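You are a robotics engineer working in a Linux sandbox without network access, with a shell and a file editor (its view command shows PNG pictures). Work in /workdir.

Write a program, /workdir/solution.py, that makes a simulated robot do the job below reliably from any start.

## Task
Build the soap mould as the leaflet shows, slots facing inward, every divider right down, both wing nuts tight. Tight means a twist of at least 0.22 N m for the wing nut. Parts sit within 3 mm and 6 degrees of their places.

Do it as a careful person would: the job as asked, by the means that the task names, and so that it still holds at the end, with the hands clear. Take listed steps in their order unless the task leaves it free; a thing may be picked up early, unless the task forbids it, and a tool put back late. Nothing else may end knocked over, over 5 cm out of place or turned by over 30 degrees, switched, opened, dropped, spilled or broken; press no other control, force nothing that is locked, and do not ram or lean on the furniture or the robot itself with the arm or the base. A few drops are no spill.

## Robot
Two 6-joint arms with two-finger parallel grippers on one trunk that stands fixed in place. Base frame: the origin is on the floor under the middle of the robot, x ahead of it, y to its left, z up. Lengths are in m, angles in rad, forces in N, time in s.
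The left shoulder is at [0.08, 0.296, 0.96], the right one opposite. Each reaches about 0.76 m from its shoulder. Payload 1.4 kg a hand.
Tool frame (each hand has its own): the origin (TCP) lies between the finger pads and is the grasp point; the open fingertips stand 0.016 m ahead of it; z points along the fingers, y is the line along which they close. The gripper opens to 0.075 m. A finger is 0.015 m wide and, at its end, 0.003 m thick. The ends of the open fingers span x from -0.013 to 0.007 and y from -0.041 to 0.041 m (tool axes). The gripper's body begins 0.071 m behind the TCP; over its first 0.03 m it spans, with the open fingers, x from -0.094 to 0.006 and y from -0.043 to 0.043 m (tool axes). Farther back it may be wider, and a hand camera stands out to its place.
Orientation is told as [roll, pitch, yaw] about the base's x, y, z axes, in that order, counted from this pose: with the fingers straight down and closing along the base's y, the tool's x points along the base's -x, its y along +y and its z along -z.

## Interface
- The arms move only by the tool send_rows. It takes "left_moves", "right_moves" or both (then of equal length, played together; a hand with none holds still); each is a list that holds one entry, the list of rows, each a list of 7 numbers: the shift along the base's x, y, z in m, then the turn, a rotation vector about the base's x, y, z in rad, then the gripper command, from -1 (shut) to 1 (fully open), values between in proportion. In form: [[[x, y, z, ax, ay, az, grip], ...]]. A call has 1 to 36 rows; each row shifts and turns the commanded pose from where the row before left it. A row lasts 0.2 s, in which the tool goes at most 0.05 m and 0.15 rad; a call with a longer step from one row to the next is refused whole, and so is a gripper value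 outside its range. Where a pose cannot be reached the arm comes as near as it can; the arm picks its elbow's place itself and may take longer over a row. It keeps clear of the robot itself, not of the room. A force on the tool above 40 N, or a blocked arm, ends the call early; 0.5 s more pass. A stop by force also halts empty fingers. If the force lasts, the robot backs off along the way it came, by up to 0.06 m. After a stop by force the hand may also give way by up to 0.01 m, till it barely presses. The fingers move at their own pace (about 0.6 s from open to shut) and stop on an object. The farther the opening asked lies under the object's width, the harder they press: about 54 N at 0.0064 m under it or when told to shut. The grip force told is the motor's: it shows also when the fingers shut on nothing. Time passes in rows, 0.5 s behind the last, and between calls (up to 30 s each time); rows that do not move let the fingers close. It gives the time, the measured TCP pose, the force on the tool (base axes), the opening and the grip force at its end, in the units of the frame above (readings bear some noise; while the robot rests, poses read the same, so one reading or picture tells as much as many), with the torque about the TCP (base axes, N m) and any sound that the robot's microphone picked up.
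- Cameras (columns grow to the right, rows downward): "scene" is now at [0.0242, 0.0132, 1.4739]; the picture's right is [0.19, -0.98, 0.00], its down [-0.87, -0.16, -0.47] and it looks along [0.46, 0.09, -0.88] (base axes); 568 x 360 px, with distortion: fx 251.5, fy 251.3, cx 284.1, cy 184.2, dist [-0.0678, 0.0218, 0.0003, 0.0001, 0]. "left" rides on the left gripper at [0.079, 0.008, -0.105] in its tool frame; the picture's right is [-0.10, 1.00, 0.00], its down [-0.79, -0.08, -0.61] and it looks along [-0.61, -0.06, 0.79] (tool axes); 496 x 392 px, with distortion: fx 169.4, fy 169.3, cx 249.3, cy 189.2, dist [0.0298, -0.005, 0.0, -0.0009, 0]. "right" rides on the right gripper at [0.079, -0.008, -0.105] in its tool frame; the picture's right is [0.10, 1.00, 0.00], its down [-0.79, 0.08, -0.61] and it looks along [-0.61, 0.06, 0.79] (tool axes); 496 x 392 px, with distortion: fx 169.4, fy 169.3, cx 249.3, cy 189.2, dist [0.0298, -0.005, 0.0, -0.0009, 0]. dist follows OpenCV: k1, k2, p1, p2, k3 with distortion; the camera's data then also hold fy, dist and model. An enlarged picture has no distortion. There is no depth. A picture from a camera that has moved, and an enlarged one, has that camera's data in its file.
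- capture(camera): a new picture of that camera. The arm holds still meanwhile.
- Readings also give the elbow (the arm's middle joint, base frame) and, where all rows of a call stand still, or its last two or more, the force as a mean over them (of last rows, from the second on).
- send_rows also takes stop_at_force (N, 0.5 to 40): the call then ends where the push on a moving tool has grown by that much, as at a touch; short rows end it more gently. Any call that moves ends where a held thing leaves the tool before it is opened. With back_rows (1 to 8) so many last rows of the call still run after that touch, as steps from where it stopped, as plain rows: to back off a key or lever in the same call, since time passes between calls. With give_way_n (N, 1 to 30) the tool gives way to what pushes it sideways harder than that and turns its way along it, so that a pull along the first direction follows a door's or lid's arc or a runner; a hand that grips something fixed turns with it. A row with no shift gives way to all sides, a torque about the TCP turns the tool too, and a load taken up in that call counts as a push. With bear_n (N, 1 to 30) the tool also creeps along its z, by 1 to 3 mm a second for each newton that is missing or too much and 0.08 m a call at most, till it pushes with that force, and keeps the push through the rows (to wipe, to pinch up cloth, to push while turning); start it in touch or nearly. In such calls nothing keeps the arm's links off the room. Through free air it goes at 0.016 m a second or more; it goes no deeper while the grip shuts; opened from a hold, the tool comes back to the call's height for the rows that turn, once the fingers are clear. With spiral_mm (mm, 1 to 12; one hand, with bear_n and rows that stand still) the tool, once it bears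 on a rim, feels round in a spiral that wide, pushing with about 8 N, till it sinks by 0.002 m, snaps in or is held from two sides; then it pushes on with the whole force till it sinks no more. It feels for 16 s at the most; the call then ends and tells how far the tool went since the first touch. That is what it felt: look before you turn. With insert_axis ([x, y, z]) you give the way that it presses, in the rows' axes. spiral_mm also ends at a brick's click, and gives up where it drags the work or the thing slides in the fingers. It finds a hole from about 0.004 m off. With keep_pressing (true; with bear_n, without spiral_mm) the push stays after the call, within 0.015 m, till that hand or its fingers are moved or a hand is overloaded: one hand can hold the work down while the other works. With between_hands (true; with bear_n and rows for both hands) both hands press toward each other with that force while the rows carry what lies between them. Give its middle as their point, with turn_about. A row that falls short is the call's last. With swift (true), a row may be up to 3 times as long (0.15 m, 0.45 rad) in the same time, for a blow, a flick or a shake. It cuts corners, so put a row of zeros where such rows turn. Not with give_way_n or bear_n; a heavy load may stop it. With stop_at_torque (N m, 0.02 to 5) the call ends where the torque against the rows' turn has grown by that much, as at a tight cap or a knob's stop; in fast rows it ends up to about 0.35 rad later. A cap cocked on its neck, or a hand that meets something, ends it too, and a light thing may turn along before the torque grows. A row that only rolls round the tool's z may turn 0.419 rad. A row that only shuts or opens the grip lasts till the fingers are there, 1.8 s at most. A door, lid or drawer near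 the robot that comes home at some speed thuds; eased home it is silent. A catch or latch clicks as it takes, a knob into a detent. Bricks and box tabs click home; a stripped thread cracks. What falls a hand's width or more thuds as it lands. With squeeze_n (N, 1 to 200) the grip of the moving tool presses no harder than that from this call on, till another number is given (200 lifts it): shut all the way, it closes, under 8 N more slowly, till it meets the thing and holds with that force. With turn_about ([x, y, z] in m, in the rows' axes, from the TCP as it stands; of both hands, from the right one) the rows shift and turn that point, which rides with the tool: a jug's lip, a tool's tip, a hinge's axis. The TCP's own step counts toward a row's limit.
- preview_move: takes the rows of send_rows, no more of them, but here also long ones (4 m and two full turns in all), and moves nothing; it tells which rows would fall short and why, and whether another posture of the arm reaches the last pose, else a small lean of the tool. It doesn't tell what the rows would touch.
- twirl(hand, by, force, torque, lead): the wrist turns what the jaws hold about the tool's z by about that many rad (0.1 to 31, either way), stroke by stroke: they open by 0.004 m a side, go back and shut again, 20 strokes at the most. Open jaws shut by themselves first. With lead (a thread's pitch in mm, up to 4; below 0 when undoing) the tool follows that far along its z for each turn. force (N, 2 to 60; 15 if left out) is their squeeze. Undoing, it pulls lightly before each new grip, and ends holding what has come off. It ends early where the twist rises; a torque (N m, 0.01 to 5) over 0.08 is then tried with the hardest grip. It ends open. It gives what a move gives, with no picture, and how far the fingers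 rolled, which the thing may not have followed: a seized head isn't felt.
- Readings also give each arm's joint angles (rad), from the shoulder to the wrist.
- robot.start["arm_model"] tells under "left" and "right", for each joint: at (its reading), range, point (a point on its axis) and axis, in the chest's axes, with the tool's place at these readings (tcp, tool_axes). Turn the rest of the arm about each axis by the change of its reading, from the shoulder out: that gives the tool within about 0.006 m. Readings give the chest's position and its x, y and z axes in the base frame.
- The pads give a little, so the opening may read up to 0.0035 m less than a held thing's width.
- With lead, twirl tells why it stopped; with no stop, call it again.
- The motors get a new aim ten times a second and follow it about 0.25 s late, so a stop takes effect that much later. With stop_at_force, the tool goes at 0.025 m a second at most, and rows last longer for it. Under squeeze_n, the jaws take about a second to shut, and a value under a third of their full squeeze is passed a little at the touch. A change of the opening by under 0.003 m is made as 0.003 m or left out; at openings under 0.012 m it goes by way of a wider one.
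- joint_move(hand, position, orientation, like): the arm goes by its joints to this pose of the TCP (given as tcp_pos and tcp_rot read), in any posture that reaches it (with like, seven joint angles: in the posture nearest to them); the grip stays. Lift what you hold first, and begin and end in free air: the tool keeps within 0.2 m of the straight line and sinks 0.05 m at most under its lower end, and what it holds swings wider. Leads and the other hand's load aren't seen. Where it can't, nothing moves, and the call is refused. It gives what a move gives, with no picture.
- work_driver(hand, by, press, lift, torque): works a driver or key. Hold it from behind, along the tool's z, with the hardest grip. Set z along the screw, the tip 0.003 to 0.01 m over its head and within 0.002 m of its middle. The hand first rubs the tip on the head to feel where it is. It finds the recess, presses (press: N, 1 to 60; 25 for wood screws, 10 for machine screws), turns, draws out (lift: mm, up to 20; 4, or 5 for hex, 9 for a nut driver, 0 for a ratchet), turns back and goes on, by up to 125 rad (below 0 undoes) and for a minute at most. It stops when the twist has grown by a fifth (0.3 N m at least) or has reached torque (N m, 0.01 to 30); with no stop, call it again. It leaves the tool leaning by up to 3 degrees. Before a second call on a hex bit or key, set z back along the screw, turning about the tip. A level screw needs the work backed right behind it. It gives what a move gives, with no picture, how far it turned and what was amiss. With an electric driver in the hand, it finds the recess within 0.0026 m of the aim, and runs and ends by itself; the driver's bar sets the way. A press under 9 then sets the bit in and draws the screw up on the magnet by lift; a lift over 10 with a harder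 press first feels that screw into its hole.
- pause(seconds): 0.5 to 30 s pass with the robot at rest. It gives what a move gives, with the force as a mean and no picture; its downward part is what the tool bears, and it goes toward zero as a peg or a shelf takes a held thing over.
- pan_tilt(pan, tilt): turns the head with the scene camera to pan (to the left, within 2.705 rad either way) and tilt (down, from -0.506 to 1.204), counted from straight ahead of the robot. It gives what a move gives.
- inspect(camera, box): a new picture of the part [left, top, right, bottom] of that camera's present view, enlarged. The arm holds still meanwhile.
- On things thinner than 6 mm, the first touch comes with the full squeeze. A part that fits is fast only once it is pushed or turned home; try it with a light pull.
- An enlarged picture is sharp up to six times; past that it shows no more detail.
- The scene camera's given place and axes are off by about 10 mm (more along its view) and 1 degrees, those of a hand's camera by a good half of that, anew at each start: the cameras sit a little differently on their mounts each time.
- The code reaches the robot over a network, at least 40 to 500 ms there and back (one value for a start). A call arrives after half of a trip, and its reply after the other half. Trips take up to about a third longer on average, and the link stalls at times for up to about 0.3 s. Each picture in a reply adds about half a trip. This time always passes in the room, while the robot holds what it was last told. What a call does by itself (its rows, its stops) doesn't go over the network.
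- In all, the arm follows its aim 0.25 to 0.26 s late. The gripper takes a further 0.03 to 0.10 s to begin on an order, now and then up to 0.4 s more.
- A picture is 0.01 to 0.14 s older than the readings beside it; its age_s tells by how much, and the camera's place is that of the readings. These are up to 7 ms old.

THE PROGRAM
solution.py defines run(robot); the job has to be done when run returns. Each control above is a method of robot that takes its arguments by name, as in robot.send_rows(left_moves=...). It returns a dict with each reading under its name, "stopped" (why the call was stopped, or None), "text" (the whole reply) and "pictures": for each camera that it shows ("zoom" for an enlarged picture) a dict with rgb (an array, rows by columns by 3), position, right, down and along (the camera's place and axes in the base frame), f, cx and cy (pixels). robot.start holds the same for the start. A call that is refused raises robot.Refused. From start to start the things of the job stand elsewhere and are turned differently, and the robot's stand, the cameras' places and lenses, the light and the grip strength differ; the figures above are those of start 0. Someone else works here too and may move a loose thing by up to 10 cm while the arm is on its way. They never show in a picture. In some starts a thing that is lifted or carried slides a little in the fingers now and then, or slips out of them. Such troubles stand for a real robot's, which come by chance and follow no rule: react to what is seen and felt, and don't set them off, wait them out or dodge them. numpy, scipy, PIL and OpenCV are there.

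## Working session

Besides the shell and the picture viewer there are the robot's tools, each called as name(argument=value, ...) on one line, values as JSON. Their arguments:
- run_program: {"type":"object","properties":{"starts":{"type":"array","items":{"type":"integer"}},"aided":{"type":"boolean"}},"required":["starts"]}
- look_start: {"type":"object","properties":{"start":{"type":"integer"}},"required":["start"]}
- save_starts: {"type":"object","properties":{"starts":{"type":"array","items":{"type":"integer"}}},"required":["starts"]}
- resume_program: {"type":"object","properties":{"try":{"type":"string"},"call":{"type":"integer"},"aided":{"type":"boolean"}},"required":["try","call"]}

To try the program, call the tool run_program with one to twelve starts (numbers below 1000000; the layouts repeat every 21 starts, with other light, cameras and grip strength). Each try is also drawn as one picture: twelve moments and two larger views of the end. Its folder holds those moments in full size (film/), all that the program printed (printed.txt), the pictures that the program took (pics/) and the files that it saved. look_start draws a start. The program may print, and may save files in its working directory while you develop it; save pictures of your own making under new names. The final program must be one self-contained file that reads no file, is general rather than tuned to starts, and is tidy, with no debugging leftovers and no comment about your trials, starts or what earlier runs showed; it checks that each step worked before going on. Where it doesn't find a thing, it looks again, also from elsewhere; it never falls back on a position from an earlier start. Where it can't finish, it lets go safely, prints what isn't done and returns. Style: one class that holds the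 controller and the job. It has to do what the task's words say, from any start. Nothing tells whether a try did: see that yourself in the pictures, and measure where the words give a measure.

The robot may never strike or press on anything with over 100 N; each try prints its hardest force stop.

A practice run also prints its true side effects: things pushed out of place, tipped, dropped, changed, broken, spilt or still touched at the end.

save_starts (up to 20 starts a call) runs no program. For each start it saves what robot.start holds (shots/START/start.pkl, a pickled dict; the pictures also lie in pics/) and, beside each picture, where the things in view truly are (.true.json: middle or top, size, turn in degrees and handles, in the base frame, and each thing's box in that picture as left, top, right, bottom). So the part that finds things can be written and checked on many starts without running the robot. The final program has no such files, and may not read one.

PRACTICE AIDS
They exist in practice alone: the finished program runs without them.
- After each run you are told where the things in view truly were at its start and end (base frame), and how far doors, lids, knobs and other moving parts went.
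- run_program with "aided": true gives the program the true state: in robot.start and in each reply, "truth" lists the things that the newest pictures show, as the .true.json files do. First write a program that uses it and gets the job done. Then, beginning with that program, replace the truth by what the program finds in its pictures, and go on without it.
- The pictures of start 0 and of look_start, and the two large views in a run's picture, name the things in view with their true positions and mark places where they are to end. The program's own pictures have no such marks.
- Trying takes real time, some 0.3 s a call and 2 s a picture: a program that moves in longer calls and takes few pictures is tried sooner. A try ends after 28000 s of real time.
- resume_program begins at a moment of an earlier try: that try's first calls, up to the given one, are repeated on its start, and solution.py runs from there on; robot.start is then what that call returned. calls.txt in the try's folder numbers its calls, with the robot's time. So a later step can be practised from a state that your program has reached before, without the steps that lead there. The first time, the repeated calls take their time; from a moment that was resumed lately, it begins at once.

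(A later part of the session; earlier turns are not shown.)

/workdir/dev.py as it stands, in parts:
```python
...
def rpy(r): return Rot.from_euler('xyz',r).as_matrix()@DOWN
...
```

View /workdir/v/m.png

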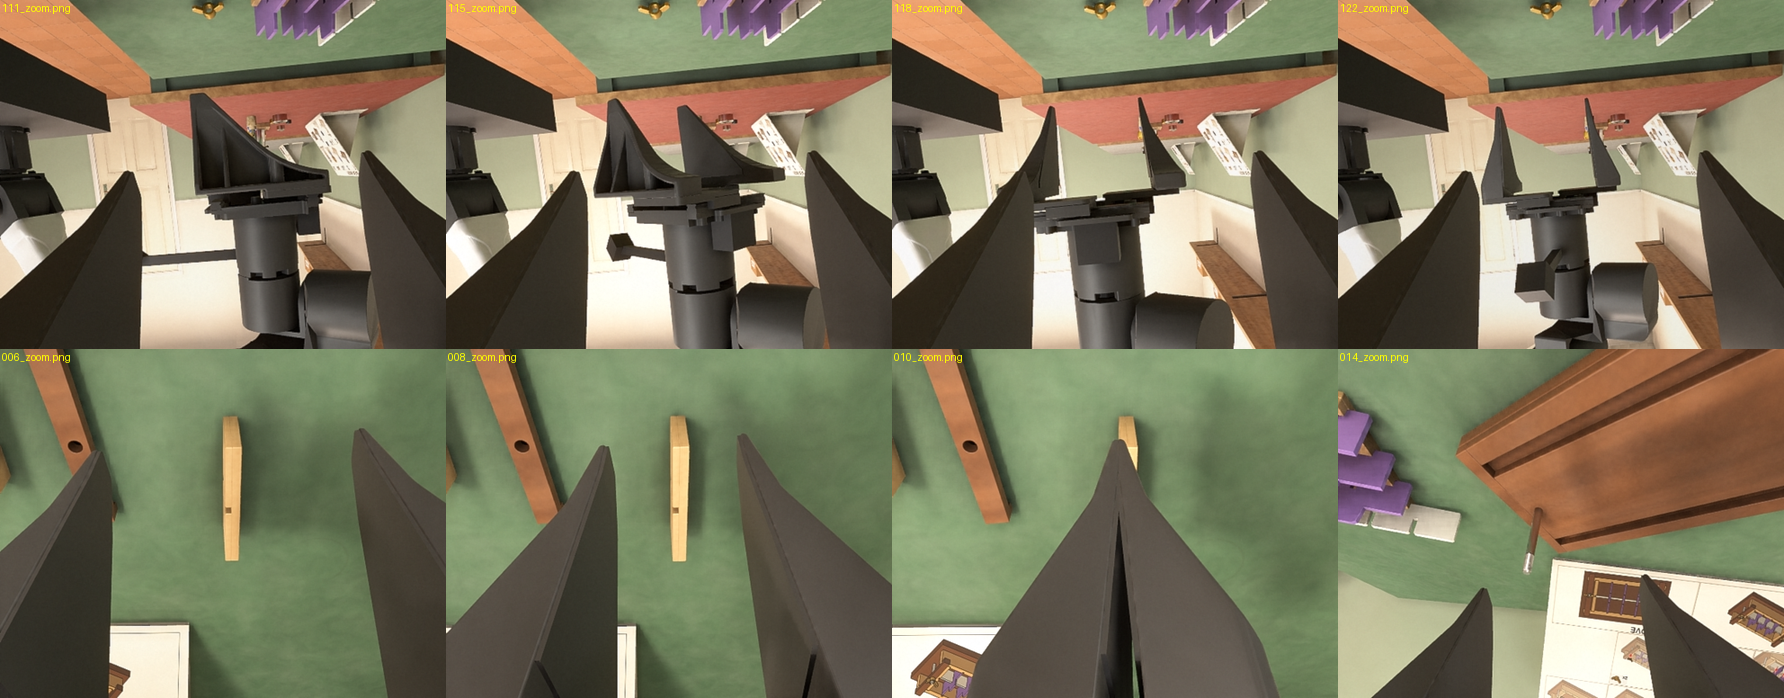

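```bash
cd /workdir; cat > vis.py <<'EOF'
import numpy as np, cv2
from types import SimpleNamespace as NS
from scipy.spatial import ConvexHull
from scipy.spatial.transform import Rotation as Rot
def rv(v): return Rot.from_rotvec(v).as_matrix()
def lg(R): return Rot.from_matrix(R).as_rotvec()
def unit(v): return v/np.maximum(np.linalg.norm(v,axis=-1,keepdims=True),1e-12)
def pose(R=np.eye(3),p=(0,0,0)):
    T=np.eye(4);T[:3,:3]=R;T[:3,3]=p;return T
def flat(x,y,z,yaw): return pose(rv([0,0,yaw]),[x,y,z])
inv=np.linalg.inv
def apply(T,P): return np.asarray(P)@T[:3,:3].T+T[:3,3]
def box(x0,x1,y0,y1,z0,z1): return np.array([[x,y,z] for x in(x0,x1) for y in(y0,y1) for z in(z0,z1)],float)
def rod(x,y,r,z0,z1,n=16):
    a=np.arange(n)*2*np.pi/n; r=r*(1+1/np.cos(np.pi/n))/2
    return np.array([[x+r*np.cos(t),y+r*np.sin(t),z] for t in a for z in(z0,z1)])
def facets(V):
    eq=ConvexHull(V).equations
    return eq[np.sort(np.unique(eq.round(6)+0.0,axis=0,return_index=True)[1])]
def inside(planes,P,eps=0):
    return ((np.einsum('mkj,nj->nmk',planes[...,:3],P)+planes[...,3]).max(2)<eps)
def shape(solids,rings=(),step=3.0,ref=None):
    """solids: vertex arrays in mm"""
    solids=[np.asarray(V,float) for V in solids]
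    F=[facets(V) for V in solids]; K=max(map(len,F))
    planes=np.array([np.vstack([f]+[f[:1]]*(K-len(f))) for f in F])
    rows=[];src=[]
    for si,(V,f) in enumerate(zip(solids,F)):
        on=np.abs(V@f[:,:3].T+f[:,3])<1e-3
        for a in range(len(f)):
            for b in range(a):
                k=np.flatnonzero(on[:,a]&on[:,b])
                if len(k)<2: continue
                A,B=V[k[0]],V[k[-1]]; L=np.linalg.norm(B-A); n=max(1,int(round(L/step)))
                for t in (np.arange(n)+.5)/n:
                    rows.append(np.r_[A+t*(B-A),(B-A)/L,f[a,:3],f[b,:3]]); src.append((si,k[0],k[-1],t))
    rows=np.array(rows); P,D,N1,N2=np.split(rows,4,1)
    e=0.05
    q=[inside(planes,P+e*(s1*N1+s2*N2)).any(1) for s1,s2 in((1,1),(1,-1),(-1,1))]
    smooth=(N1*N2).sum(1)>0.8
    q[1]&=~smooth|q[0];q[2]&=~smooth|q[0]
    acute=np.abs((N1*N2).sum(1))>0.05
    for j in (1,2): q[j]=np.where(acute,q[0],q[j])
    cnt=q[0].astype(int)+q[1]+q[2]
    keep=(cnt==0)|((cnt==2)&q[0]); 
    out=np.where((cnt==0)[:,None],unit(N1+N2),np.where(q[1][:,None],N2-N1,N1-N2)*0.7)
    S=NS(P=P[keep]/1e3,D=D[keep],N1=N1[keep],N2=N2[keep],out=out[keep],smooth=smooth[keep],convex=(cnt==0)[keep],src=[s for s,k in zip(src,keep) if k])
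    for (x,y,z,r,nz) in rings:
        a=np.arange(16)*np.pi/8; c=np.c_[np.cos(a),np.sin(a),0*a]; up=np.tile([0,0,nz],(16,1))
        S.P=np.vstack([S.P,(c*r+[x,y,z])/1e3]);S.D=np.vstack([S.D,np.cross(up,c)]);S.N1=np.vstack([S.N1,up]);S.N2=np.vstack([S.N2,up]);S.out=np.vstack([S.out,up])
        S.smooth=np.r_[S.smooth,[False]*16];S.convex=np.r_[S.convex,[False]*16]
    planes[...,3]/=1e3; S.planes=planes; S.solids=[V/1e3 for V in solids]
    return S
def blocked(S,P,eye):
    d=eye-P; n=S.planes[...,:3].reshape(-1,3); sh=(len(P),)+S.planes.shape[:2]
    num=(P@n.T).reshape(sh)+S.planes[...,3]; den=(d@n.T).reshape(sh); den[np.abs(den)<1e-12]=1e-12
    t=-num/den
    lo=np.where(den<0,t,0).max(2); hi=np.where(den>0,t,1).min(2)
    return (np.maximum(lo,0)<np.minimum(hi,1)).any(1)
def view(pic):
    rgb=pic['rgb']; 
    if 'dist' in pic:
        K=np.array([[pic['f'],0,pic['cx']],[0,pic['fy'],pic['cy']],[0,0,1]]); K2=K.copy();K2[1,1]=K[0,0]
        rgb=cv2.undistort(rgb,K,np.array(pic['dist'],float),None,K2)
    R=Rot.from_matrix(np.array([pic['right'],pic['down'],pic['along']]).T).as_matrix()
    img=cv2.GaussianBlur(rgb.astype(np.float32),(0,0),0.7)
    return NS(rgb=rgb,img=img,f=pic['f'],c=np.array([pic['cx'],pic['cy']])+OFF,T=pose(R,pic['position']),size=np.array(rgb.shape[1::-1]))
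OFF=0.0
def proj(v,X): return v.f*X[...,:2]/np.maximum(X[...,2:],1e-4)+v.c
def visible(S,T,others=()):
    eye=inv(T)[:3,3]; e=unit(eye-S.P)
    a=(S.N1*e).sum(1);b=(S.N2*e).sum(1)
    sil=(a*b<0)&S.convex
    ok=np.where(S.smooth,sil,(np.maximum(a,b)>0.02)|~S.convex)&(np.abs((S.D*e).sum(1))<0.97)
    k=np.flatnonzero(ok)
    Q=S.P[k]+S.out[k]*1.5e-4
    hid=blocked(S,Q,eye)
    for O,TO in others:
        M=inv(TO)@T; hid|=blocked(O,apply(M,Q),inv(TO)[:3,3])
    k=k[~hid]
    return k,sil[k]
def sample(img,uv):
    uv=uv.astype(np.float32); sh=uv.shape[:-1]; uv=uv.reshape(sh[0],-1,2)
    return cv2.remap(img,uv[...,0],uv[...,1],cv2.INTER_LINEAR,borderMode=cv2.BORDER_REPLICATE).reshape(sh+img.shape[2:])
def draw(v,S,T,img=None,col=(255,0,0),others=(),sc=1):
    if img is None: img=cv2.resize(v.rgb,None,fx=sc,fy=sc,interpolation=cv2.INTER_CUBIC)
    k,sil=visible(S,T,others); X=apply(T,S.P[k]); uv=(proj(v,X[X[:,2]>0.01])+.5)*sc-.5
    for p in uv:
        if abs(p).max()<5000: cv2.circle(img,tuple(int(round(x*8)) for x in p),6,col,-1,cv2.LINE_AA,3)
    return img
EOF
cat > models.py <<'EOF'
from vis import *
def base(L=135,W=75,H=16,gd=8,gl=123,g0=45.5,g1=58.5,sx=112,sr=4,sh=88):
    s=[box(-L,L,-W,W,0,gd),box(-L,L,-g0,g0,gd,H)]
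    for a in(1,-1):
        s+=[box(-L,L,a*g1,a*W,gd,H),box(a*gl,a*L,g0,g1,gd,H),box(a*gl,a*L,-g0,-g1,gd,H),rod(a*sx,0,sr,H,sh)]
    return s,[]
def side(L=122,H=48,t=2,b=8,c0=2.5,c1=44.5,c2=49.5,e0=86,e1=97):
    s=[box(-L,L,-6,t,0,H),box(-L,L,t,6,0,b)]
    for a in(1,-1): s+=[box(a*u,a*v,t,6,b,H) for u,v in((c0,c1),(c2,e0),(e1,L))]
    return s,[]
def end(L=50,H=40,t=1,c=2.5): return [box(-L,L,-5,t,0,H),box(-L,-c,t,5,0,H),box(c,L,t,5,0,H)],[]
def longdiv(L=90,H=36,b=18,c0=2.5,c1=42,c2=47):
    return [box(-L,L,-2,2,0,b)]+[box(a*u,a*v,-2,2,b,H) for a in(1,-1) for u,v in((c0,c1),(c2,L))],[]
def cross(L=50,H=40,b=18,c=2.5,tw=15,T=54):
    return [box(-L,L,-2,2,b,H),box(-L,-c,-2,2,0,b),box(c,L,-2,2,0,b),box(-tw,tw,-2,2,H,T)],[]
def bar(L=68,W=9,H=16,b=6,l=60,r=4.6):
    return [box(-L,L,-W,W,b,H),box(-L,-l,-W,W,0,b),box(l,L,-W,W,0,b)],[(0,0,H,r,1)]
def nut(r=7.5,h=10,hr=4,t=1.5,x0=7,z0=1.5,x1=12,z1=4,x2=19,z2=13,x3=18.5,z3=19,x4=13,z4=19.5,x5=6,z5=9):
    w=[(x0,z0),(x1,z1),(x2,z2),(x3,z3),(x4,z4),(x5,z5)]
    return [rod(0,0,r,0,h)]+[np.array([[a*x,y,z] for x,z in w for y in(-t,t)]) for a in(1,-1)],[(0,0,h,hr,1),(0,0,0,hr,-1)]
EOF
cat > fit0.py <<'EOF'
from models import *
import pickle,inspect
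def edges(v,S,T,k,L):
    X=apply(T,S.P[k]); uv=proj(v,X); d=unit(proj(v,X+1e-4*S.D[k]@T[:3,:3].T)-uv); n=np.c_[-d[:,1],d[:,0]]
    ok=(X[:,2]>0.02)&(uv>4).all(1)&(uv<v.size-5).all(1)
    k,uv,d,n=k[ok],uv[ok],d[ok],n[ok]
    if not len(k): return k,n,np.zeros((0,1)),np.zeros((0,1))
    s=np.arange(-L-3,L+4)
    pr=sample(v.img,uv[:,None,None]+s[None,:,None,None]*n[:,None,None]+np.array([-1.5,0,1.5])[None,None,:,None]*d[:,None,None]).mean(2)
    g=np.linalg.norm(pr[:,2:]-pr[:,:-2],axis=2)
    grey=(pr.max(2)<100)&(np.ptp(pr,axis=2)<0.2*pr.max(2)+2)
    a,b,c=g[:,1:-3],g[:,2:-2],g[:,3:-1]
    pk=(b>a)&(b>=c)&(b>6)&~grey[:,:-6]&~grey[:,6:]
    off=s[3:-3]+np.clip(0.5*(a-c)/np.minimum(a-2*b+c,-1e-6),-.5,.5)
    return k,n,off+(uv*n).sum(1)[:,None],np.where(pk,np.minimum(b/30,1),0)
def jac(v,X,n,c):
    g=np.c_[n,-(n*X[:,:2]).sum(1)/X[:,2]]*v.f/X[:,2:]
    return np.c_[g,np.cross(X-c,g)]
def fit(vs,S,T,sched=(20,14,10,7,5,3,2,2),others=()):
    T=T.copy()
    for L in sched:
        k0,_=visible(S,T,others); M=[(v,)+edges(v,S,T,k0,L) for v in vs]
        for it in range(3):
            H=np.diag([1/.02**2]*3+[1/.06**2]*3);b=np.zeros(6);sg=max(0.7,L/3.0); obs=[]
            for v,k,n,pos,w in M:
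                if not len(k):continue
                X=apply(T,S.P[k]); r=pos-(proj(v,X)*n).sum(1)[:,None]
                W=w*np.exp(-.5*(r/sg)**2); j=W.argmax(1); i=np.arange(len(j)); r=r[i,j];W=W[i,j]
                J=jac(v,X,n,T[:3,3]); H+=(J.T*W)@J/sg**2; b+=(J.T*W)@r/sg**2; obs.append((v,k,n,pos[i,j],W,r))
            x=np.linalg.solve(H,b); T[:3,:3]=rv(x[3:])@T[:3,:3]; T[:3,3]+=x[:3]
    return T,obs
def mask(v,kind):
    r,g,b=np.moveaxis(v.img,2,0)
    if kind=='dark': return (r>1.3*g)
    if kind=='light': return (r>g)&(r<1.35*g)&(b<0.8*g)
    if kind=='purple': return (b>1.15*g)
    if kind=='white': return (np.ptp(v.img,axis=2)<0.15*g)&(g>110)
    if kind=='gold': return (r>1.05*g)&(b<0.5*g)
def sil(v,S,T):
    m=np.zeros(v.size[::-1],np.uint8)
    for V in S.solids:
        X=apply(T,V); 
        if X[:,2].min()>0.01: cv2.fillConvexPoly(m,cv2.convexHull(proj(v,X).round().astype(np.int32)),1)
    return m
def coarse(v,S,T,kind,rng=0.12):
    m=mask(v,kind).astype(np.float32)*2-1; r,g,b=np.moveaxis(v.img,2,0); m[(v.img.max(2)<100)&(np.ptp(v.img,axis=2)<0.2*g+2)]=0
    R=int(v.f*rng); best=None
    for a in np.radians([-6,-3,0,3,6]):
        T1=T.copy(); T1[:3,:3]=rv(unit(T[:3,3])*a)@T[:3,:3]
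        s=sil(v,S,T1).astype(np.float32); s=s-0.5*(cv2.dilate(s,np.ones((15,15)))-s)
        c=cv2.matchTemplate(cv2.copyMakeBorder(m,R,R,R,R,cv2.BORDER_CONSTANT,value=0),s,cv2.TM_CCORR)
        _,mx,_,loc=cv2.minMaxLoc(c)
        if best is None or mx>best[0]: best=(mx,T1,np.array(loc)-R)
    _,T1,d=best; c=np.clip(proj(v,T1[:3,3]),0,v.size)
    a=unit(np.r_[(c-v.c)/v.f,1]);b=unit(np.r_[(c+d-v.c)/v.f,1])
    return pose(rv(np.cross(a,b)))@T1
def bundle(model,names,sets,par,iters=4,sched=(3,2,2)):
    """sets: list of [views,T,others]"""
    par={**{k:p.default for k,p in inspect.signature(model).parameters.items()},**par}
    for it in range(iters):
        so,ri=model(**par); S=shape(so,ri,2.0)
        def pts(so,ri):
            P=[so[s][a]*(1-t)+so[s][b]*t for s,a,b,t in S.src]; a=np.arange(16)*np.pi/8
            for x,y,z,r,_ in ri: P+=list(np.c_[x+r*np.cos(a),y+r*np.sin(a),z+0*a])
            return np.array(P)/1e3
        dP=[(pts(*model(**{**par,n:par[n]+0.1}))-S.P)/0.1 for n in names]
        A=np.eye(len(names))*0.5;B=np.zeros(len(names));rs=[]
        for st in sets:
            st[1],obs=fit(st[0],S,st[1],sched,st[2]); T=st[1]
            J=[];R=[];W=[]
            for v,k,n,pos,w,r in obs:
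                X=apply(T,S.P[k]); j=jac(v,X,n,T[:3,3]); r=pos-(proj(v,X)*n).sum(1)
                J.append(np.c_[j,np.array([((d[k]@T[:3,:3].T)*j[:,:3]).sum(1) for d in dP]).T]);R.append(r);W.append(w)
            J=np.vstack(J);R=np.concatenate(R);W=np.concatenate(W); H=(J.T*W)@J;b=(J.T*W)@R; H[:6,:6]+=np.eye(6)
            G=np.linalg.solve(H[:6,:6],H[:6,6:]); A+=H[6:,6:]-H[6:,:6]@G; B+=b[6:]-G.T@b[:6]; rs.append((round(float(np.sqrt((W*R*R).sum()/W.sum())),2),round(float((W>0.1).mean()),2)))
        x=np.linalg.solve(A,B)
        for n,d in zip(names,x): par[n]=round(float(par[n]+d),3)
    print({n:par[n] for n in names},np.sqrt(np.diag(inv(A))).round(2)); print(rs)
    return par,shape(*model(**par))
def sheet(ims,out,cols=4):
    h=max(i.shape[0] for i in ims);w=max(i.shape[1] for i in ims); W=np.zeros((h*((len(ims)+cols-1)//cols),w*cols,3),np.uint8)
    for k,i in enumerate(ims): W[(k//cols)*h:(k//cols)*h+i.shape[0],(k%cols)*w:(k%cols)*w+i.shape[1]]=i
    cv2.imwrite(out,W[...,::-1])
EOF
cat > t1.py <<'EOF'
from fit0 import *
np.set_printoptions(precision=2,suppress=True,linewidth=200)
S=shape(*base()); sets=[];meta=[]
for f,B in(('p2_509',flat(.509,.13,.74,np.radians(-90))),('p2_484',flat(.484,.043,.74,np.radians(-67)))):
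    for e in pickle.load(open(f'data/{f}.pkl','rb')):
        if e['tag']!='base':continue
        v=view(e['pic']); T=coarse(v,S,inv(v.T)@B,'dark'); T,_=fit([v],S,T); sets.append([[v],T,()]); meta.append((e,B))
par,S=bundle(base,'H gd gl g0 g1 sx sr sh W'.split(),sets,{},iters=5,sched=(6,4,3,2))
sheet([draw(s[0][0],S,s[1]) for s in sets[::9]],'v/m.png')
out=[]
for (e,B),s in zip(meta,sets):
    v=s[0][0]; C=B@inv(s[1]); k=e['side']
    out.append(dict(side=k,q=e['read'][k+'_joint angles'],Cr=v.T,Ct=C,read=e['read'],B=B))
    print(k,np.array(e['read'][k+'_joint angles']),'dp',(C[:3,3]-v.T[:3,3])*1e3,'rot',np.degrees(lg(C[:3,:3]@v.T[:3,:3].T)))
pickle.dump(out,open('data/cal.pkl','wb'))
EOF
time python3 t1.py
```

```text
{'H': 17.239, 'gd': 9.943, 'gl': 122.737, 'g0': 46.529, 'g1': 59.599, 'sx': 110.488, 'sr': 3.815, 'sh': 89.161, 'W': 75.078} [0.07 0.07 0.03 0.01 0.02 0.03 0.01 0.1  0.02]
[(0.34, 0.85), (0.24, 0.75), (0.3, 0.84), (0.29, 0.81), (0.3, 0.77), (0.29, 0.8), (0.25, 0.89), (0.45, 0.73), (0.26, 0.79), (0.29, 0.91), (0.29, 0.91), (0.29, 0.9), (0.26, 0.88), (0.34, 0.9), (0.43, 0.67), (0.28, 0.79), (0.3, 0.79), (0.28, 0.79), (0.48, 0.65), (0.32, 0.84), (0.48, 0.83), (0.5, 0.8), (0.25, 0.92), (0.48, 0.78), (0.32, 0.83), (0.29, 0.87), (0.39, 0.74), (0.25, 0.86), (0.36, 0.82), (0.3, 0.82), (0.25, 0.81), (0.34, 0.86), (0.54, 0.82), (0.47, 0.71), (0.25, 0.86), (0.4, 0.78), (0.23, 0.88), (0.39, 0.78), (0.43, 0.76), (0.33, 0.74), (0.36, 0.7), (0.32, 0.73), (0.4, 0.86), (0.33, 0.92), (0.28, 0.69), (0.24, 0.94), (0.5, 0.66), (0.5, 0.65), (0.24, 0.91), (0.4, 0.8), (0.17, 0.97), (0.45, 0.78), (0.42, 0.77), (0.43, 0.78), (0.27, 0.89), (0.23, 0.93), (0.27, 0.86), (0.27, 0.91), (0.23, 0.93), (0.25, 0.93), (0.22, 0.93), (0.21, 0.96), (0.31, 0.87), (0.27, 0.93), (0.26, 0.95), (0.28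, 0.91), (0.33, 0.94), (0.25, 0.95), (0.29, 0.85), (0.28, 0.9), (0.27, 0.88), (0.27, 0.89)]
left [0.45 0.39 0.   1.82 0.31 1.61 0.43] dp [ 2.67 -0.55 -4.02] rot [ 2.26 -1.54 -0.02]
left [0.41 0.97 0.   0.75 1.35 1.91 1.7 ] dp [-4.12  2.64 -5.19] rot [ 1.72 -0.46 -0.95]
left [0.5  0.37 0.   1.54 1.12 1.91 1.64] dp [-1.1   1.52 -6.06] rot [ 2.25 -0.57 -0.31]
left [0.6  0.61 0.   1.23 1.24 2.09 1.35] dp [ 0.67  0.76 -5.32] rot [ 2.34 -1.08 -0.38]
left [0.59 0.6  0.   1.25 1.24 2.09 1.36] dp [-0.43  0.38 -4.21] rot [ 2.25 -0.86 -0.75]
left [0.6  0.61 0.   1.23 1.25 2.09 1.35] dp [ 0.69  1.39 -5.59] rot [ 2.41 -1.07 -0.32]
left [0.43 0.63 0.   1.14 1.18 1.88 0.48] dp [ 3.   -1.21 -2.8 ] rot [ 2.43 -1.19 -0.57]
left [0.48 0.68 0.   1.33 0.83 2.   1.32] dp [ 2.77 -6.74 -5.76] rot [ 3.43 -0.17  0.84]
left [ 0.55  0.58  0.    1.2   1.2   1.58 -0.58] dp [ 2.86 -7.69 -2.77] rot [ 1.83 -2.3  -0.61]
left [ 0.33  0.42  0.    1.6   0.82  1.31 -1.42] dp [ -0.96 -10.13   1.76] rot [ 1.6  -2.09 -0.44]
left [ 0.3   0.4   0.    1.63  0.8   1.31 -1.42] dp [ -0.38 -10.2    1.78] rot [ 1.59 -1.96 -0.53]
left [ 0.32  0.4   0.    1.62  0.81  1.31 -1.42] dp [-0.53 -8.4   2.21] rot [ 1.54 -2.04 -0.24]
left [0.21 0.59 0.   1.49 0.95 1.65 1.2 ] dp [-2.26  4.08 -6.57] rot [ 1.77 -0.57 -1.11]
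left [ 0.37  0.71  0.    1.23  0.99  1.24 -0.45] dp [ 5.07 -3.85 -2.34] rot [ 2.02 -2.01 -0.37]
left [0.55 0.72 0.   1.2  1.08 2.08 1.  ] dp [ 6.33 -7.78  7.48] rot [ 2.2   1.29 -0.67]
left [ 0.66  0.29  0.    1.83  0.59  1.78 -0.3 ] dp [ 3.99 -3.5   1.32] rot [ 1.78 -1.76 -0.24]
left [ 0.64  0.27  0.    1.85  0.59  1.78 -0.29] dp [ 3.58 -3.18  0.22] rot [ 1.59 -1.88 -0.7 ]
left [ 0.66  0.28  0.    1.84  0.59  1.78 -0.3 ] dp [ 3.82 -3.26  1.62] rot [ 1.76 -1.81 -0.18]
right [ 0.64  0.85  0.    1.04  0.87  1.06 -1.31] dp [25.7  11.66 12.97] rot [-2.75  3.81  2.54]
right [ 0.85  0.99  0.    0.8   1.09  1.38 -1.17] dp [ 5.93 23.11 -3.82] rot [-3.29 -2.86  3.21]
right [0.82 0.94 0.   0.84 0.83 1.73 0.52] dp [ 20.39 -10.99  16.58] rot [-4.05  2.98  2.45]
right [0.57 0.61 0.   1.4  0.56 1.46 0.21] dp [33.98 -5.98 16.66] rot [-3.69  4.98  2.13]
right [0.58 0.61 0.   1.36 0.57 1.45 0.19] dp [16.42 -2.72 -9.3 ] rot [-3.77 -1.93  1.67]
right [0.57 0.61 0.   1.4  0.56 1.45 0.2 ] dp [34.72 -4.59 19.89] rot [-3.6   5.63  2.51]
right [ 0.9   0.68  0.    1.26  0.76  1.56 -0.91] dp [10.52 17.   -0.88] rot [-3.56 -2.5   2.67]
right [ 0.65  0.84  0.    1.    0.86  1.13 -0.77] dp [15.18 13.34 -2.88] rot [-3.31 -2.64  1.99]
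right [ 0.74  1.03  0.    0.66  1.32  1.31 -1.72] dp [11.13  9.68 -9.17] rot [-2.91  0.32  3.26]
right [0.7  0.88 0.   0.81 0.96 1.28 0.  ] dp [ 15.63   4.73 -10.79] rot [-3.44 -2.52  2.33]
right [ 0.71  0.94  0.    0.69  1.01  1.27 -0.  ] dp [ 18.48  -1.28 -10.92] rot [-2.73 -2.47  2.26]
right [0.7  0.89 0.   0.79 0.97 1.27 0.01] dp [ 16.67   1.35 -10.77] rot [-2.95 -2.3   2.53]
right [0.85 0.96 0.   0.57 1.19 1.93 0.32] dp [13.92 -4.53 -6.19] rot [-4.08 -1.56  2.69]
right [ 0.74  0.73  0.    1.05  0.81  1.54 -0.31] dp [15.89  6.78 -3.25] rot [-3.85 -2.08  2.21]
right [0.8  0.81 0.   1.09 0.66 1.75 0.48] dp [ 21.63 -11.7   18.62] rot [-4.6   3.15  1.76]
right [ 0.87  0.94  0.    0.93  0.68  1.74 -0.02] dp [15.25  7.09 18.92] rot [-5.78  1.35 -0.07]
right [ 0.89  0.98  0.    0.87  0.7   1.73 -0.04] dp [17.03  3.59 -4.54] rot [-4.17 -2.45  1.69]
right [ 0.88  0.96  0.    0.93  0.68  1.74 -0.04] dp [20.67 -5.71 11.5 ] rot [-3.88  1.37  2.38]
left [0.67 0.48 0.   1.7  0.36 1.74 0.6 ] dp [ 10.65 -11.98  -9.51] rot [ 0.66 -2.28  1.19]
left [0.72 0.5  0.   1.35 1.25 1.93 1.86] dp [17.6   3.88  8.84] rot [-0.82  0.79  0.47]
left [0.62 0.77 0.   0.9  1.33 1.91 0.68] dp [18.04  7.18  1.24] rot [-0.65  0.73  0.5 ]
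left [0.66 0.83 0.   1.07 1.02 2.04 1.51] dp [ 8.79 -0.85 -2.94] rot [ 0.27 -1.76  0.6 ]
left [0.65 0.82 0.   1.11 1.02 2.05 1.53] dp [ 6.02 -1.23 -2.88] rot [ 0.18 -1.71  0.16]
left [0.66 0.83 0.   1.08 1.02 2.05 1.52] dp [10.81 -4.07 -3.43] rot [ 0.72 -1.6   1.11]
left [ 0.31  0.44  0.    1.74  0.86  1.   -1.78] dp [-13.54  -9.88  -5.32] rot [ 0.84 -1.97  0.48]
left [ 0.74  0.74  0.    0.92  1.32  1.61 -0.4 ] dp [ -1.94 -17.12 -14.45] rot [ 0.31 -2.62  0.5 ]
left [ 0.55  0.46  0.    1.56  0.77  1.38 -1.2 ] dp [-10.93  -4.86  -8.23] rot [ 0.29 -1.58  0.89]
left [0.43 0.61 0.   1.45 0.98 1.66 1.42] dp [  5.72   3.94 -16.1 ] rot [ 1.33 -2.07  0.59]
left [0.41 0.6  0.   1.49 0.97 1.67 1.43] dp [19.57 -6.11 32.3 ] rot [-1.79  5.28  0.3 ]
left [0.42 0.6  0.   1.47 0.98 1.67 1.42] dp [21.22 -7.38 32.16] rot [-1.74  4.75  0.67]
left [ 0.56  0.77  0.    1.13  0.97  1.29 -0.26] dp [  1.79 -16.87 -11.76] rot [ 1.05 -2.44  1.22]
left [0.73 0.94 0.   0.79 1.36 2.1  1.22] dp [18.41 -6.66 -0.51] rot [ 0.17 -0.35  0.78]
left [ 0.87  0.45  0.    1.6   0.71  1.87 -0.1 ] dp [  4.78 -17.08 -13.34] rot [ 0.12 -2.7   1.08]
left [0.52 0.6  0.   1.18 1.29 1.7  1.73] dp [21.95  1.36 -3.33] rot [-0.06  1.17  0.45]
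left [0.5  0.59 0.   1.2  1.29 1.7  1.74] dp [18.45  0.1  -5.55] rot [0.19 0.67 0.31]
left [0.51 0.59 0.   1.19 1.3  1.7  1.74] dp [22.14  2.22 -4.1 ] rot [-0.01  0.95  0.7 ]
right [0.89 0.79 0.   1.08 1.09 2.14 1.38] dp [ -1.68  -4.55 -10.45] rot [-0.61 -0.62 -0.05]
right [0.54 1.   0.   0.5  1.37 1.43 0.22] dp [ 4.9  -4.54 -7.11] rot [-0.28  0.26 -0.51]
right [ 0.67  0.95  0.    0.86  0.95  1.5  -0.5 ] dp [ 6.79 -2.2  -6.57] rot [-0.17  0.66 -0.31]
right [ 0.56  0.63  0.    1.2   0.86  1.29 -1.01] dp [ 5.22  2.84 -3.9 ] rot [-0.68  0.84 -0.11]
right [ 0.56  0.65  0.    1.18  0.87  1.28 -1.03] dp [ 5.73  0.67 -3.75] rot [-0.73  0.8  -0.36]
right [ 0.56  0.64  0.    1.2   0.87  1.28 -1.02] dp [ 5.14  3.12 -3.99] rot [-0.75  0.87  0.04]
right [0.46 0.66 0.   1.19 1.   1.41 0.84] dp [-0.3  -3.11 -7.6 ] rot [-0.4  -0.08 -0.29]
right [0.69 0.85 0.   0.95 1.12 1.9  0.79] dp [ 1.05 -6.73 -8.04] rot [ 0.1  -0.26  0.02]
right [0.95 1.18 0.   0.45 1.18 2.04 0.61] dp [  2.49  -4.22 -10.32] rot [-0.48 -0.33 -0.01]
right [0.69 1.11 0.   0.56 1.12 1.85 1.33] dp [  0.8   -9.51 -10.72] rot [-0.21 -0.25 -0.22]
right [0.72 1.2  0.   0.37 1.2  1.85 1.31] dp [  0.27  -8.16 -10.21] rot [-0.17 -0.29 -0.2 ]
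right [0.71 1.14 0.   0.53 1.13 1.85 1.33] dp [ -2.33  -7.09 -10.93] rot [-0.18 -0.25  0.14]
right [ 0.4   0.82  0.    1.02  0.97  1.06 -0.68] dp [ 6.66 -0.03 -5.32] rot [-0.39  0.92 -0.09]
right [ 0.5   0.59  0.    1.5   0.76  1.03 -1.45] dp [ 3.96  1.7  -3.9 ] rot [-0.83  0.64 -0.24]
right [ 0.75  0.62  0.    1.47  0.82  1.36 -1.26] dp [ 4.74  3.56 -4.8 ] rot [-0.97  0.68 -0.07]
right [0.61 1.13 0.   0.55 1.29 1.72 1.55] dp [-2.17 -7.38 -9.07] rot [-0.14 -0.45 -0.24]
right [0.61 1.22 0.   0.37 1.37 1.72 1.55] dp [-0.92 -7.53 -9.79] rot [-0.27 -0.42 -0.45]
right [0.61 1.17 0.   0.49 1.32 1.72 1.55] dp [ -3.32  -5.67 -10.  ] rot [-0.29 -0.35 -0.09]
real	0m26.596s
user	0m51.892s
sys	0m0.335s
```

View /workdir/v/m.png

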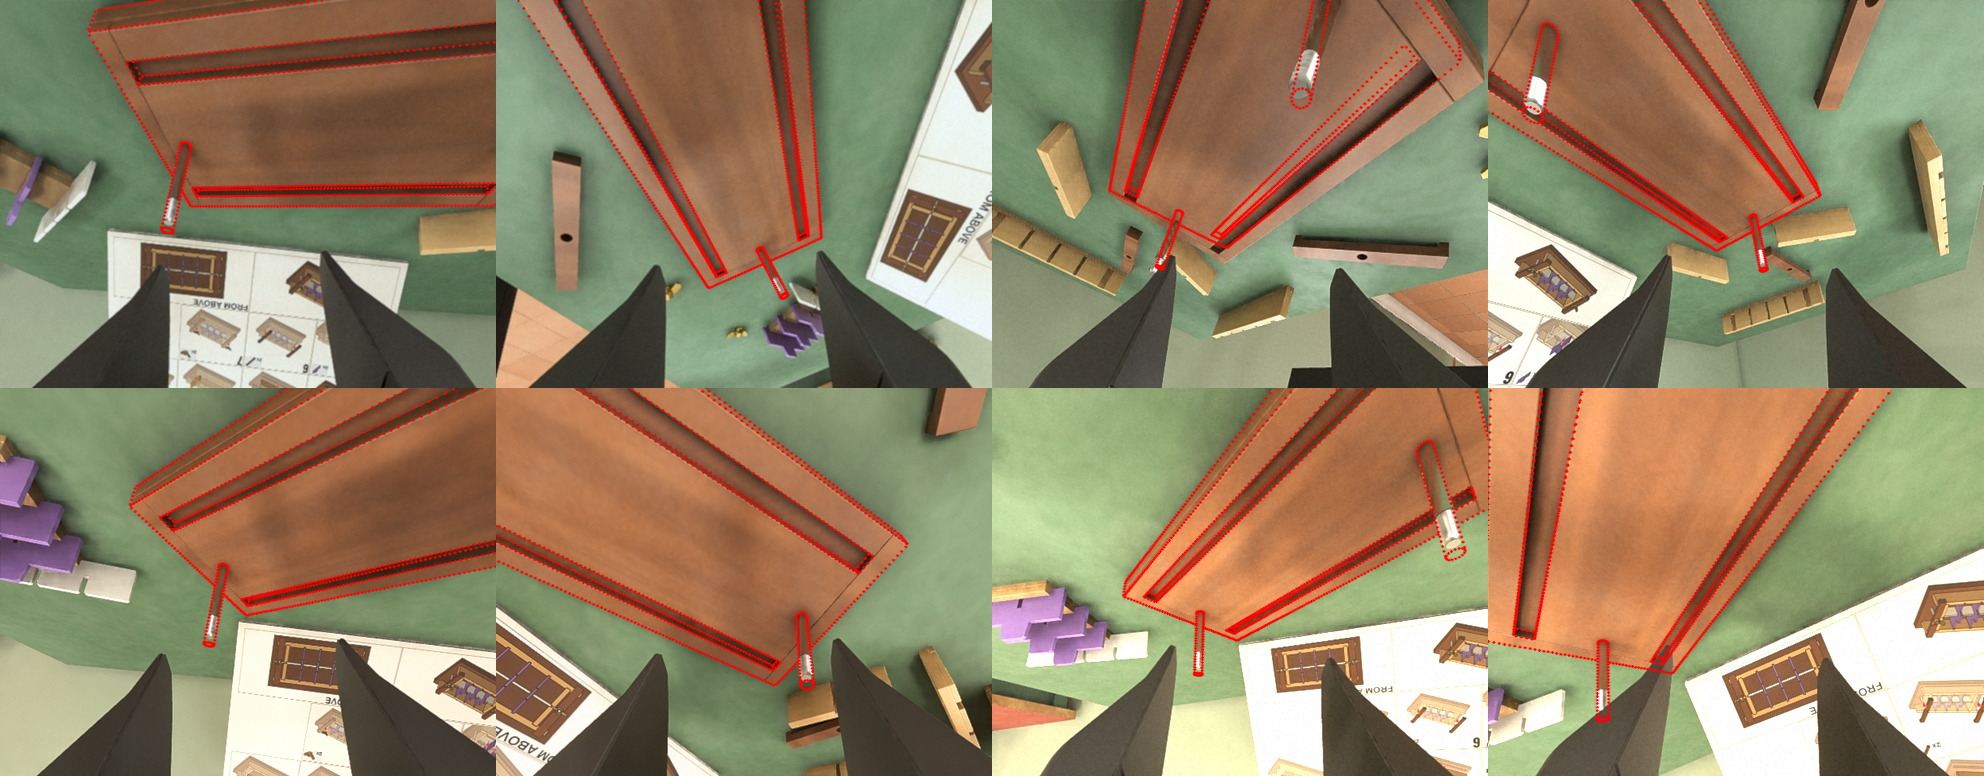

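```bash
cd /workdir; cat > t2.py <<'EOF'
from fit0 import *
np.set_printoptions(precision=2,suppress=True,linewidth=200)
ims=[]
for s in range(20):
    d=pickle.load(open(f'shots/{s}/start.pkl','rb'))
    H=np.zeros((200,200)); line=''
    for c in('left','right'):
        im=cv2.GaussianBlur(d['pictures'][c]['rgb'].astype(np.float32),(0,0),0.8)+1
        lr=np.log(im[...,0]/im[...,1]);lb=np.log(im[...,2]/im[...,1])
        g=(lr<-0.17)&(lb<-0.1)
        grip=np.zeros_like(g);grip[300:390,200:300]=1
        w=np.array([np.median(lr[grip]),np.median(lb[grip])]); t=np.array([np.median(lr[g]),np.median(lb[g])])
        line+=f' {c} grip {w} {np.median(im[grip][:,1]):.0f} table {t} {np.median(im[g][:,1]):.0f} diff {t-w}'
        ok=im.max(2)>30
        H+=np.histogram2d((lb-t[1]-0.3)[ok],(lr-t[0]-0.33)[ok],200,[[-1.6,0.9],[-0.8,0.9]])[0]
    print(s,line)
    ims.append(H)
H=np.log1p(sum(ims)); H=(H/H.max()*255).astype(np.uint8); H=cv2.applyColorMap(cv2.resize(H,(680,750)),cv2.COLORMAP_TURBO)
for x in np.arange(-0.8,0.9,0.2):
    u=int((x+.8)/1.7*680); cv2.line(H,(u,0),(u,8),(255,255,255)); cv2.putText(H,'%.1f'%x,(u-10,20),0,0.4,(255,255,255))
for y in np.arange(-1.6,0.9,0.2):
    u=int((y+1.6)/2.5*750); cv2.line(H,(0,u),(8,u),(255,255,255)); cv2.putText(H,'%.1f'%y,(10,u+4),0,0.4,(255,255,255))
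cv2.imwrite('v/m.png',H)
EOF
python3 t2.py
```

```text
0  left grip [ 0.   -0.03] 74 table [-0.24 -0.27] 123 diff [-0.24 -0.24] right grip [ 0.03 -0.05] 72 table [-0.22 -0.27] 137 diff [-0.25 -0.22]
1  left grip [ 0.02 -0.03] 81 table [-0.22 -0.26] 130 diff [-0.24 -0.23] right grip [ 0.05 -0.03] 80 table [-0.2  -0.26] 140 diff [-0.25 -0.23]
2  left grip [ 0.1  -0.11] 62 table [-0.18 -0.34] 134 diff [-0.27 -0.23] right grip [ 0.11 -0.15] 93 table [-0.17 -0.39] 170 diff [-0.28 -0.24]
3  left grip [ 0.11 -0.1 ] 102 table [-0.17 -0.32] 193 diff [-0.29 -0.22] right grip [ 0.08 -0.08] 65 table [-0.18 -0.3 ] 133 diff [-0.27 -0.21]
4  left grip [ 0.09 -0.06] 66 table [-0.18 -0.32] 112 diff [-0.27 -0.26] right grip [ 0.02 -0.04] 72 table [-0.23 -0.28] 133 diff [-0.25 -0.24]
5  left grip [ 0.03 -0.05] 86 table [-0.19 -0.31] 128 diff [-0.22 -0.26] right grip [ 0.03 -0.04] 79 table [-0.19 -0.31] 132 diff [-0.22 -0.27]
6  left grip [ 0.08 -0.1 ] 78 table [-0.18 -0.33] 142 diff [-0.26 -0.23] right grip [ 0.02 -0.04] 80 table [-0.21 -0.29] 147 diff [-0.23 -0.25]
7  left grip [ 0.05 -0.02] 74 table [-0.21 -0.24] 133 diff [-0.25 -0.22] right grip [ 0.01 -0.  ] 72 table [-0.24 -0.23] 132 diff [-0.25 -0.23]
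8  left grip [ 0.01 -0.01] 80 table [-0.24 -0.24] 132 diff [-0.25 -0.22] right grip [ 0.02 -0.01] 71 table [-0.23 -0.23] 134 diff [-0.25 -0.22]
9  left grip [ 0.01 -0.05] 83 table [-0.24 -0.26] 135 diff [-0.25 -0.21] right grip [ 0.03 -0.08] 86 table [-0.22 -0.28] 148 diff [-0.25 -0.21]
10  left grip [ 0.02 -0.05] 62 table [-0.24 -0.26] 115 diff [-0.26 -0.21] right grip [ 0.05 -0.06] 67 table [-0.22 -0.26] 128 diff [-0.27 -0.21]
11  left grip [0.02 0.01] 71 table [-0.23 -0.24] 131 diff [-0.25 -0.24] right grip [ 0.07 -0.04] 81 table [-0.18 -0.3 ] 144 diff [-0.25 -0.26]
12  left grip [ 0.05 -0.08] 75 table [-0.2  -0.28] 160 diff [-0.24 -0.2 ] right grip [ 0.08 -0.07] 84 table [-0.18 -0.34] 129 diff [-0.25 -0.27]
13  left grip [ 0.05 -0.02] 76 table [-0.19 -0.29] 123 diff [-0.24 -0.26] right grip [0.04 0.  ] 82 table [-0.2  -0.26] 142 diff [-0.23 -0.27]
14  left grip [ 0.01 -0.03] 63 table [-0.24 -0.25] 123 diff [-0.25 -0.22] right grip [ 0.02 -0.03] 70 table [-0.23 -0.25] 132 diff [-0.25 -0.22]
15  left grip [ 0.01 -0.05] 77 table [-0.23 -0.24] 150 diff [-0.24 -0.19] right grip [ 0.07 -0.07] 58 table [-0.19 -0.28] 123 diff [-0.26 -0.21]
16  left grip [ 0.02 -0.03] 79 table [-0.21 -0.27] 152 diff [-0.23 -0.24] right grip [ 0.03 -0.03] 70 table [-0.2  -0.29] 138 diff [-0.23 -0.26]
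17  left grip [ 0.08 -0.06] 80 table [-0.18 -0.33] 140 diff [-0.25 -0.27] right grip [ 0.05 -0.06] 71 table [-0.2  -0.27] 148 diff [-0.25 -0.21]
18  left grip [ 0.07 -0.04] 83 table [-0.19 -0.27] 149 diff [-0.25 -0.24] right grip [0.03 0.01] 84 table [-0.2  -0.26] 132 diff [-0.22 -0.28]
19  left grip [ 0.03 -0.06] 70 table [-0.22 -0.27] 146 diff [-0.25 -0.21] right grip [ 0.01 -0.03] 78 table [-0.22 -0.27] 134 diff [-0.23 -0.24]
```

View /workdir/v/m.png

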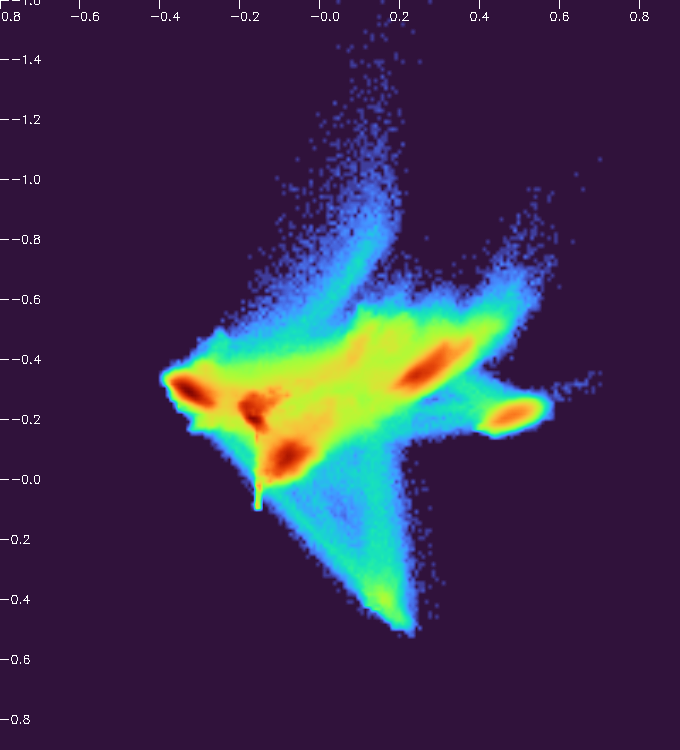

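```bash
cd /workdir; cat > t3.py <<'EOF'
from fit0 import *
from dev import rpy
np.set_printoptions(precision=1,suppress=True,linewidth=220)
ims=[]
for f in('p2_509','p2_484'):
  L=[e for e in pickle.load(open(f'data/{f}.pkl','rb')) if e['tag']=='fing']
  for k in('left','right'):
    E=[e for e in L if e['side']==k]; 
    rd=E[0]['read']; Tt=pose(rpy(rd[k+'_tcp_rot']),rd[k+'_tcp_pos']); v=view(E[0]['pic']); C=inv(Tt)@v.T
    print(f,k,C[:3,3]*1e3,[e['read'][k+'_gripper_width'] for e in E], (C[:3,:3]*1000).T.ravel())
    # rectified: angle about y (rows) vs y/dist (cols)
    ang=np.radians(np.arange(29,56,0.05)); t=np.arange(-0.62,0.62,0.001)
    A,Tn=np.meshgrid(ang,t,indexing='ij'); Dn=np.stack([-np.sin(A),Tn,np.cos(A)],-1)
    rect=[sample(view(e['pic']).img,proj(v,Dn@C[:3,:3])) for e in E]
    if f=='p2_509' and k=='left': ims=[r.astype(np.uint8)[::2,::2] for r in rect]
    def runs(row):
        m=(np.abs(row[:,0]-row[:,1]*1.03)<0.12*row[:,1])&(row.max(1)<125)&(np.abs(row[:,2]-row[:,1])<0.2*row[:,1])
        m=cv2.morphologyEx(m.astype(np.uint8)[None],cv2.MORPH_OPEN,np.ones((1,5)))[0]
        m=cv2.morphologyEx(m[None],cv2.MORPH_CLOSE,np.ones((1,25)))[0]
        d=np.diff(np.r_[0,m.astype(int),0]); return np.c_[np.flatnonzero(d==1),np.flatnonzero(d==-1)].ravel()*0.001-0.62
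    dw=(E[0]['read'][k+'_gripper_width']-E[1]['read'][k+'_gripper_width'])/2; w=E[0]['read'][k+'_gripper_width']/2
    first=None
    for i in range(len(ang)):
        a,b=runs(rect[0][i]),runs(rect[1][i])
        if len(a)!=4 or len(b)!=4: continue
        if first is None: first=i
        if i-first not in (3,10,20,40,60,80,120,160,200,260):continue
        o=[]
        for l,r in((1,2),(0,3)):
            dist=2*dw/((a[r]-a[l])-(b[r]-b[l])); o.append(np.array([C[0,3]-np.sin(ang[i])*dist,(a[r]-a[l])/2*dist-w,C[2,3]+np.cos(ang[i])*dist,C[1,3]+(a[r]+a[l])/2*dist])*1e3)
        print('   %.1f'%np.degrees(ang[i]),'inner x,dy,z,ymid',o[0],'outer',o[1])
sheet(ims,'v/m.png',3)
EOF
python3 t3.py
```

```text
p2_509 left [  77.8    7.8 -102.9] [0.075, 0.038, 0.0] [ -95.6  995.4    1.3 -787.2  -74.8 -612.1 -609.2  -59.5  790.8]
   29.7 inner x,dy,z,ymid [10.3  0.7 15.7 -2.9] outer [11.7  2.8 13.2 -3. ]
   30.0 inner x,dy,z,ymid [ 9.5  0.4 15.3 -2.9] outer [11.5  3.3 11.9 -2.9]
   30.5 inner x,dy,z,ymid [ 7.7  0.5 16.  -3.1] outer [11.   3.8 10.5 -2.9]
   31.5 inner x,dy,z,ymid [ 4.9  0.6 16.1 -3.1] outer [10.7  4.7  6.6 -2.7]
   32.5 inner x,dy,z,ymid [ 2.2  0.5 15.7 -3.2] outer [10.9  5.4  2.1 -2.6]
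   33.5 inner x,dy,z,ymid [ 0.5  0.1 13.9 -3.1] outer [10.4  6.4 -1.1 -2.7]
   35.5 inner x,dy,z,ymid [-2.7  0.1  9.9 -2.9] outer [ 12.5   6.7 -11.4  -2.6]
   37.5 inner x,dy,z,ymid [-7.2  0.6  7.8 -3.1] outer [ 10.4   9.9 -15.   -2.5]
   39.5 inner x,dy,z,ymid [-9.7  0.4  3.2 -2.9] outer [ 10.6  12.3 -21.4  -2.5]
   42.5 inner x,dy,z,ymid [-14.8   0.7  -1.9  -2.9] outer [  7.6  17.2 -26.3  -1.9]
p2_509 right [  79.7   -6.9 -106.7] [0.075, 0.038, 0.0] [  99.2  995.1    1.2 -787.6   79.2 -611.1 -608.1   59.6  791.6]
   30.3 inner x,dy,z,ymid [13.8  0.2  6.3  6.6] outer [14.3  3.   5.5  7.1]
   30.6 inner x,dy,z,ymid [12.4  0.3  7.1  6.7] outer [14.5  3.2  3.5  7. ]
   31.1 inner x,dy,z,ymid [11.2  0.3  6.9  6.9] outer [14.4  3.6  1.5  7.1]
   32.1 inner x,dy,z,ymid [8.2 0.3 7.3 6.8] outer [14.8  4.2 -3.2  7. ]
p2_484 left [  77.8    7.8 -103.1] [0.0749, 0.038, 0.0] [ -99.4  995.    -0.4 -786.6  -78.8 -612.4 -609.4  -60.5  790.5]
   29.9 inner x,dy,z,ymid [16.3  0.5  3.9  1.9] outer [16.7  2.7  3.2  1.8]
   30.3 inner x,dy,z,ymid [15.8  0.2  3.2  1.7] outer [16.2  3.3  2.5  1.8]
   30.8 inner x,dy,z,ymid [15.7  0.1  1.2  1.2] outer [16.9  3.3 -0.8  1.9]
   31.8 inner x,dy,z,ymid [13.5  0.9  0.8  0.5] outer [16.4  4.2 -3.8  1.8]
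   32.8 inner x,dy,z,ymid [11.   1.5  0.7 -0.4] outer [16.6  4.8 -7.9  1.8]
   33.8 inner x,dy,z,ymid [ 8.5  2.3  0.6 -1.1] outer [ 17.    5.3 -12.    1.6]
   37.8 inner x,dy,z,ymid [-5.6  6.1  4.6 -1.7] outer [ 16.9   7.8 -24.4   1.7]
   39.8 inner x,dy,z,ymid [-14.7   8.    8.2  -1. ] outer [ 17.3   9.7 -30.3   1.7]
p2_484 right [  79.4   -7.8 -106.6] [0.0749, 0.038, 0.0] [  98.4  995.1   -0.6 -787.2   77.5 -611.9 -608.9   60.6  791. ]
   31.0 inner x,dy,z,ymid [ 7.7  0.6 12.8  5.2] outer [12.1  1.   5.6  4.7]
   31.3 inner x,dy,z,ymid [ 7.6  0.4 11.5  5.2] outer [13.   0.7  2.5  4.5]
   31.8 inner x,dy,z,ymid [ 5.7  1.1 12.2  5.9] outer [11.8  1.8  2.3  4.7]
   34.8 inner x,dy,z,ymid [1.9 2.2 4.8 8.1] outer [ 15.7   1.3 -15.    3.9]
   38.8 inner x,dy,z,ymid [-5.7  5.4 -0.9 11.2] outer [ 20.4   1.8 -33.2   3.3]
```

```bash
cd /workdir
cat > t4.py <<'EOF'
from fit0 import *
GREEN,GREY,WHITE,LIGHT,DARK,GOLD,PURPLE,OTHER=range(8)
def white(rgb):
    m=np.median(rgb[300:390,200:300].reshape(-1,3).astype(float),0); return m[1]/m
def classify(img):
    r,g,b=np.moveaxis(img+2,2,0); a=np.log(r/g); c=np.log(b/g)
    lab=np.full(g.shape,OTHER,np.uint8)
    green=(a<-0.11)&(c<-0.05); level=np.median(g[green]) if green.sum()>200 else 130
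    neutral=(np.abs(a)<0.10)&(c>-0.16)&(c<0.12)
    warm=(a>0.04)&(c<=-0.13)
    lab[warm]=LIGHT
    lab[warm&(a>0.20-0.27*c)]=DARK
    lab[(c<-0.55-0.9*np.maximum(a-0.1,0))&(a>-0.11)]=GOLD
    lab[c>0.14]=PURPLE
    lab[neutral]=np.where(g[neutral]>0.85*level,WHITE,GREY)
    lab[green]=GREEN
    return lab
COL=np.array([[0,130,0],[40,40,40],[255,255,255],[240,210,130],[150,60,20],[255,160,0],[150,0,255],[0,160,255]],np.uint8)
if __name__=='__main__':
  ims=[]
  for f,st,idx in(('p1',0,(1,5,10,17,-2,-1)),('p2_484',2,(3,25))):
    d=pickle.load(open(f'shots/{st}/start.pkl','rb')); L=pickle.load(open(f'data/{f}.pkl','rb'))
    for i in idx:
        e=L[i]; v=view(e['pic']); img=cv2.GaussianBlur(v.img,(0,0),0.6)*white(d['pictures'][e['side']]['rgb'])
        ims.append(COL[classify(img)])
  sheet([cv2.resize(i,None,fx=.8,fy=.8,interpolation=cv2.INTER_AREA) for i in ims],'v/m.png')
EOF
python3 t4.py
```

```text
(no output)
```

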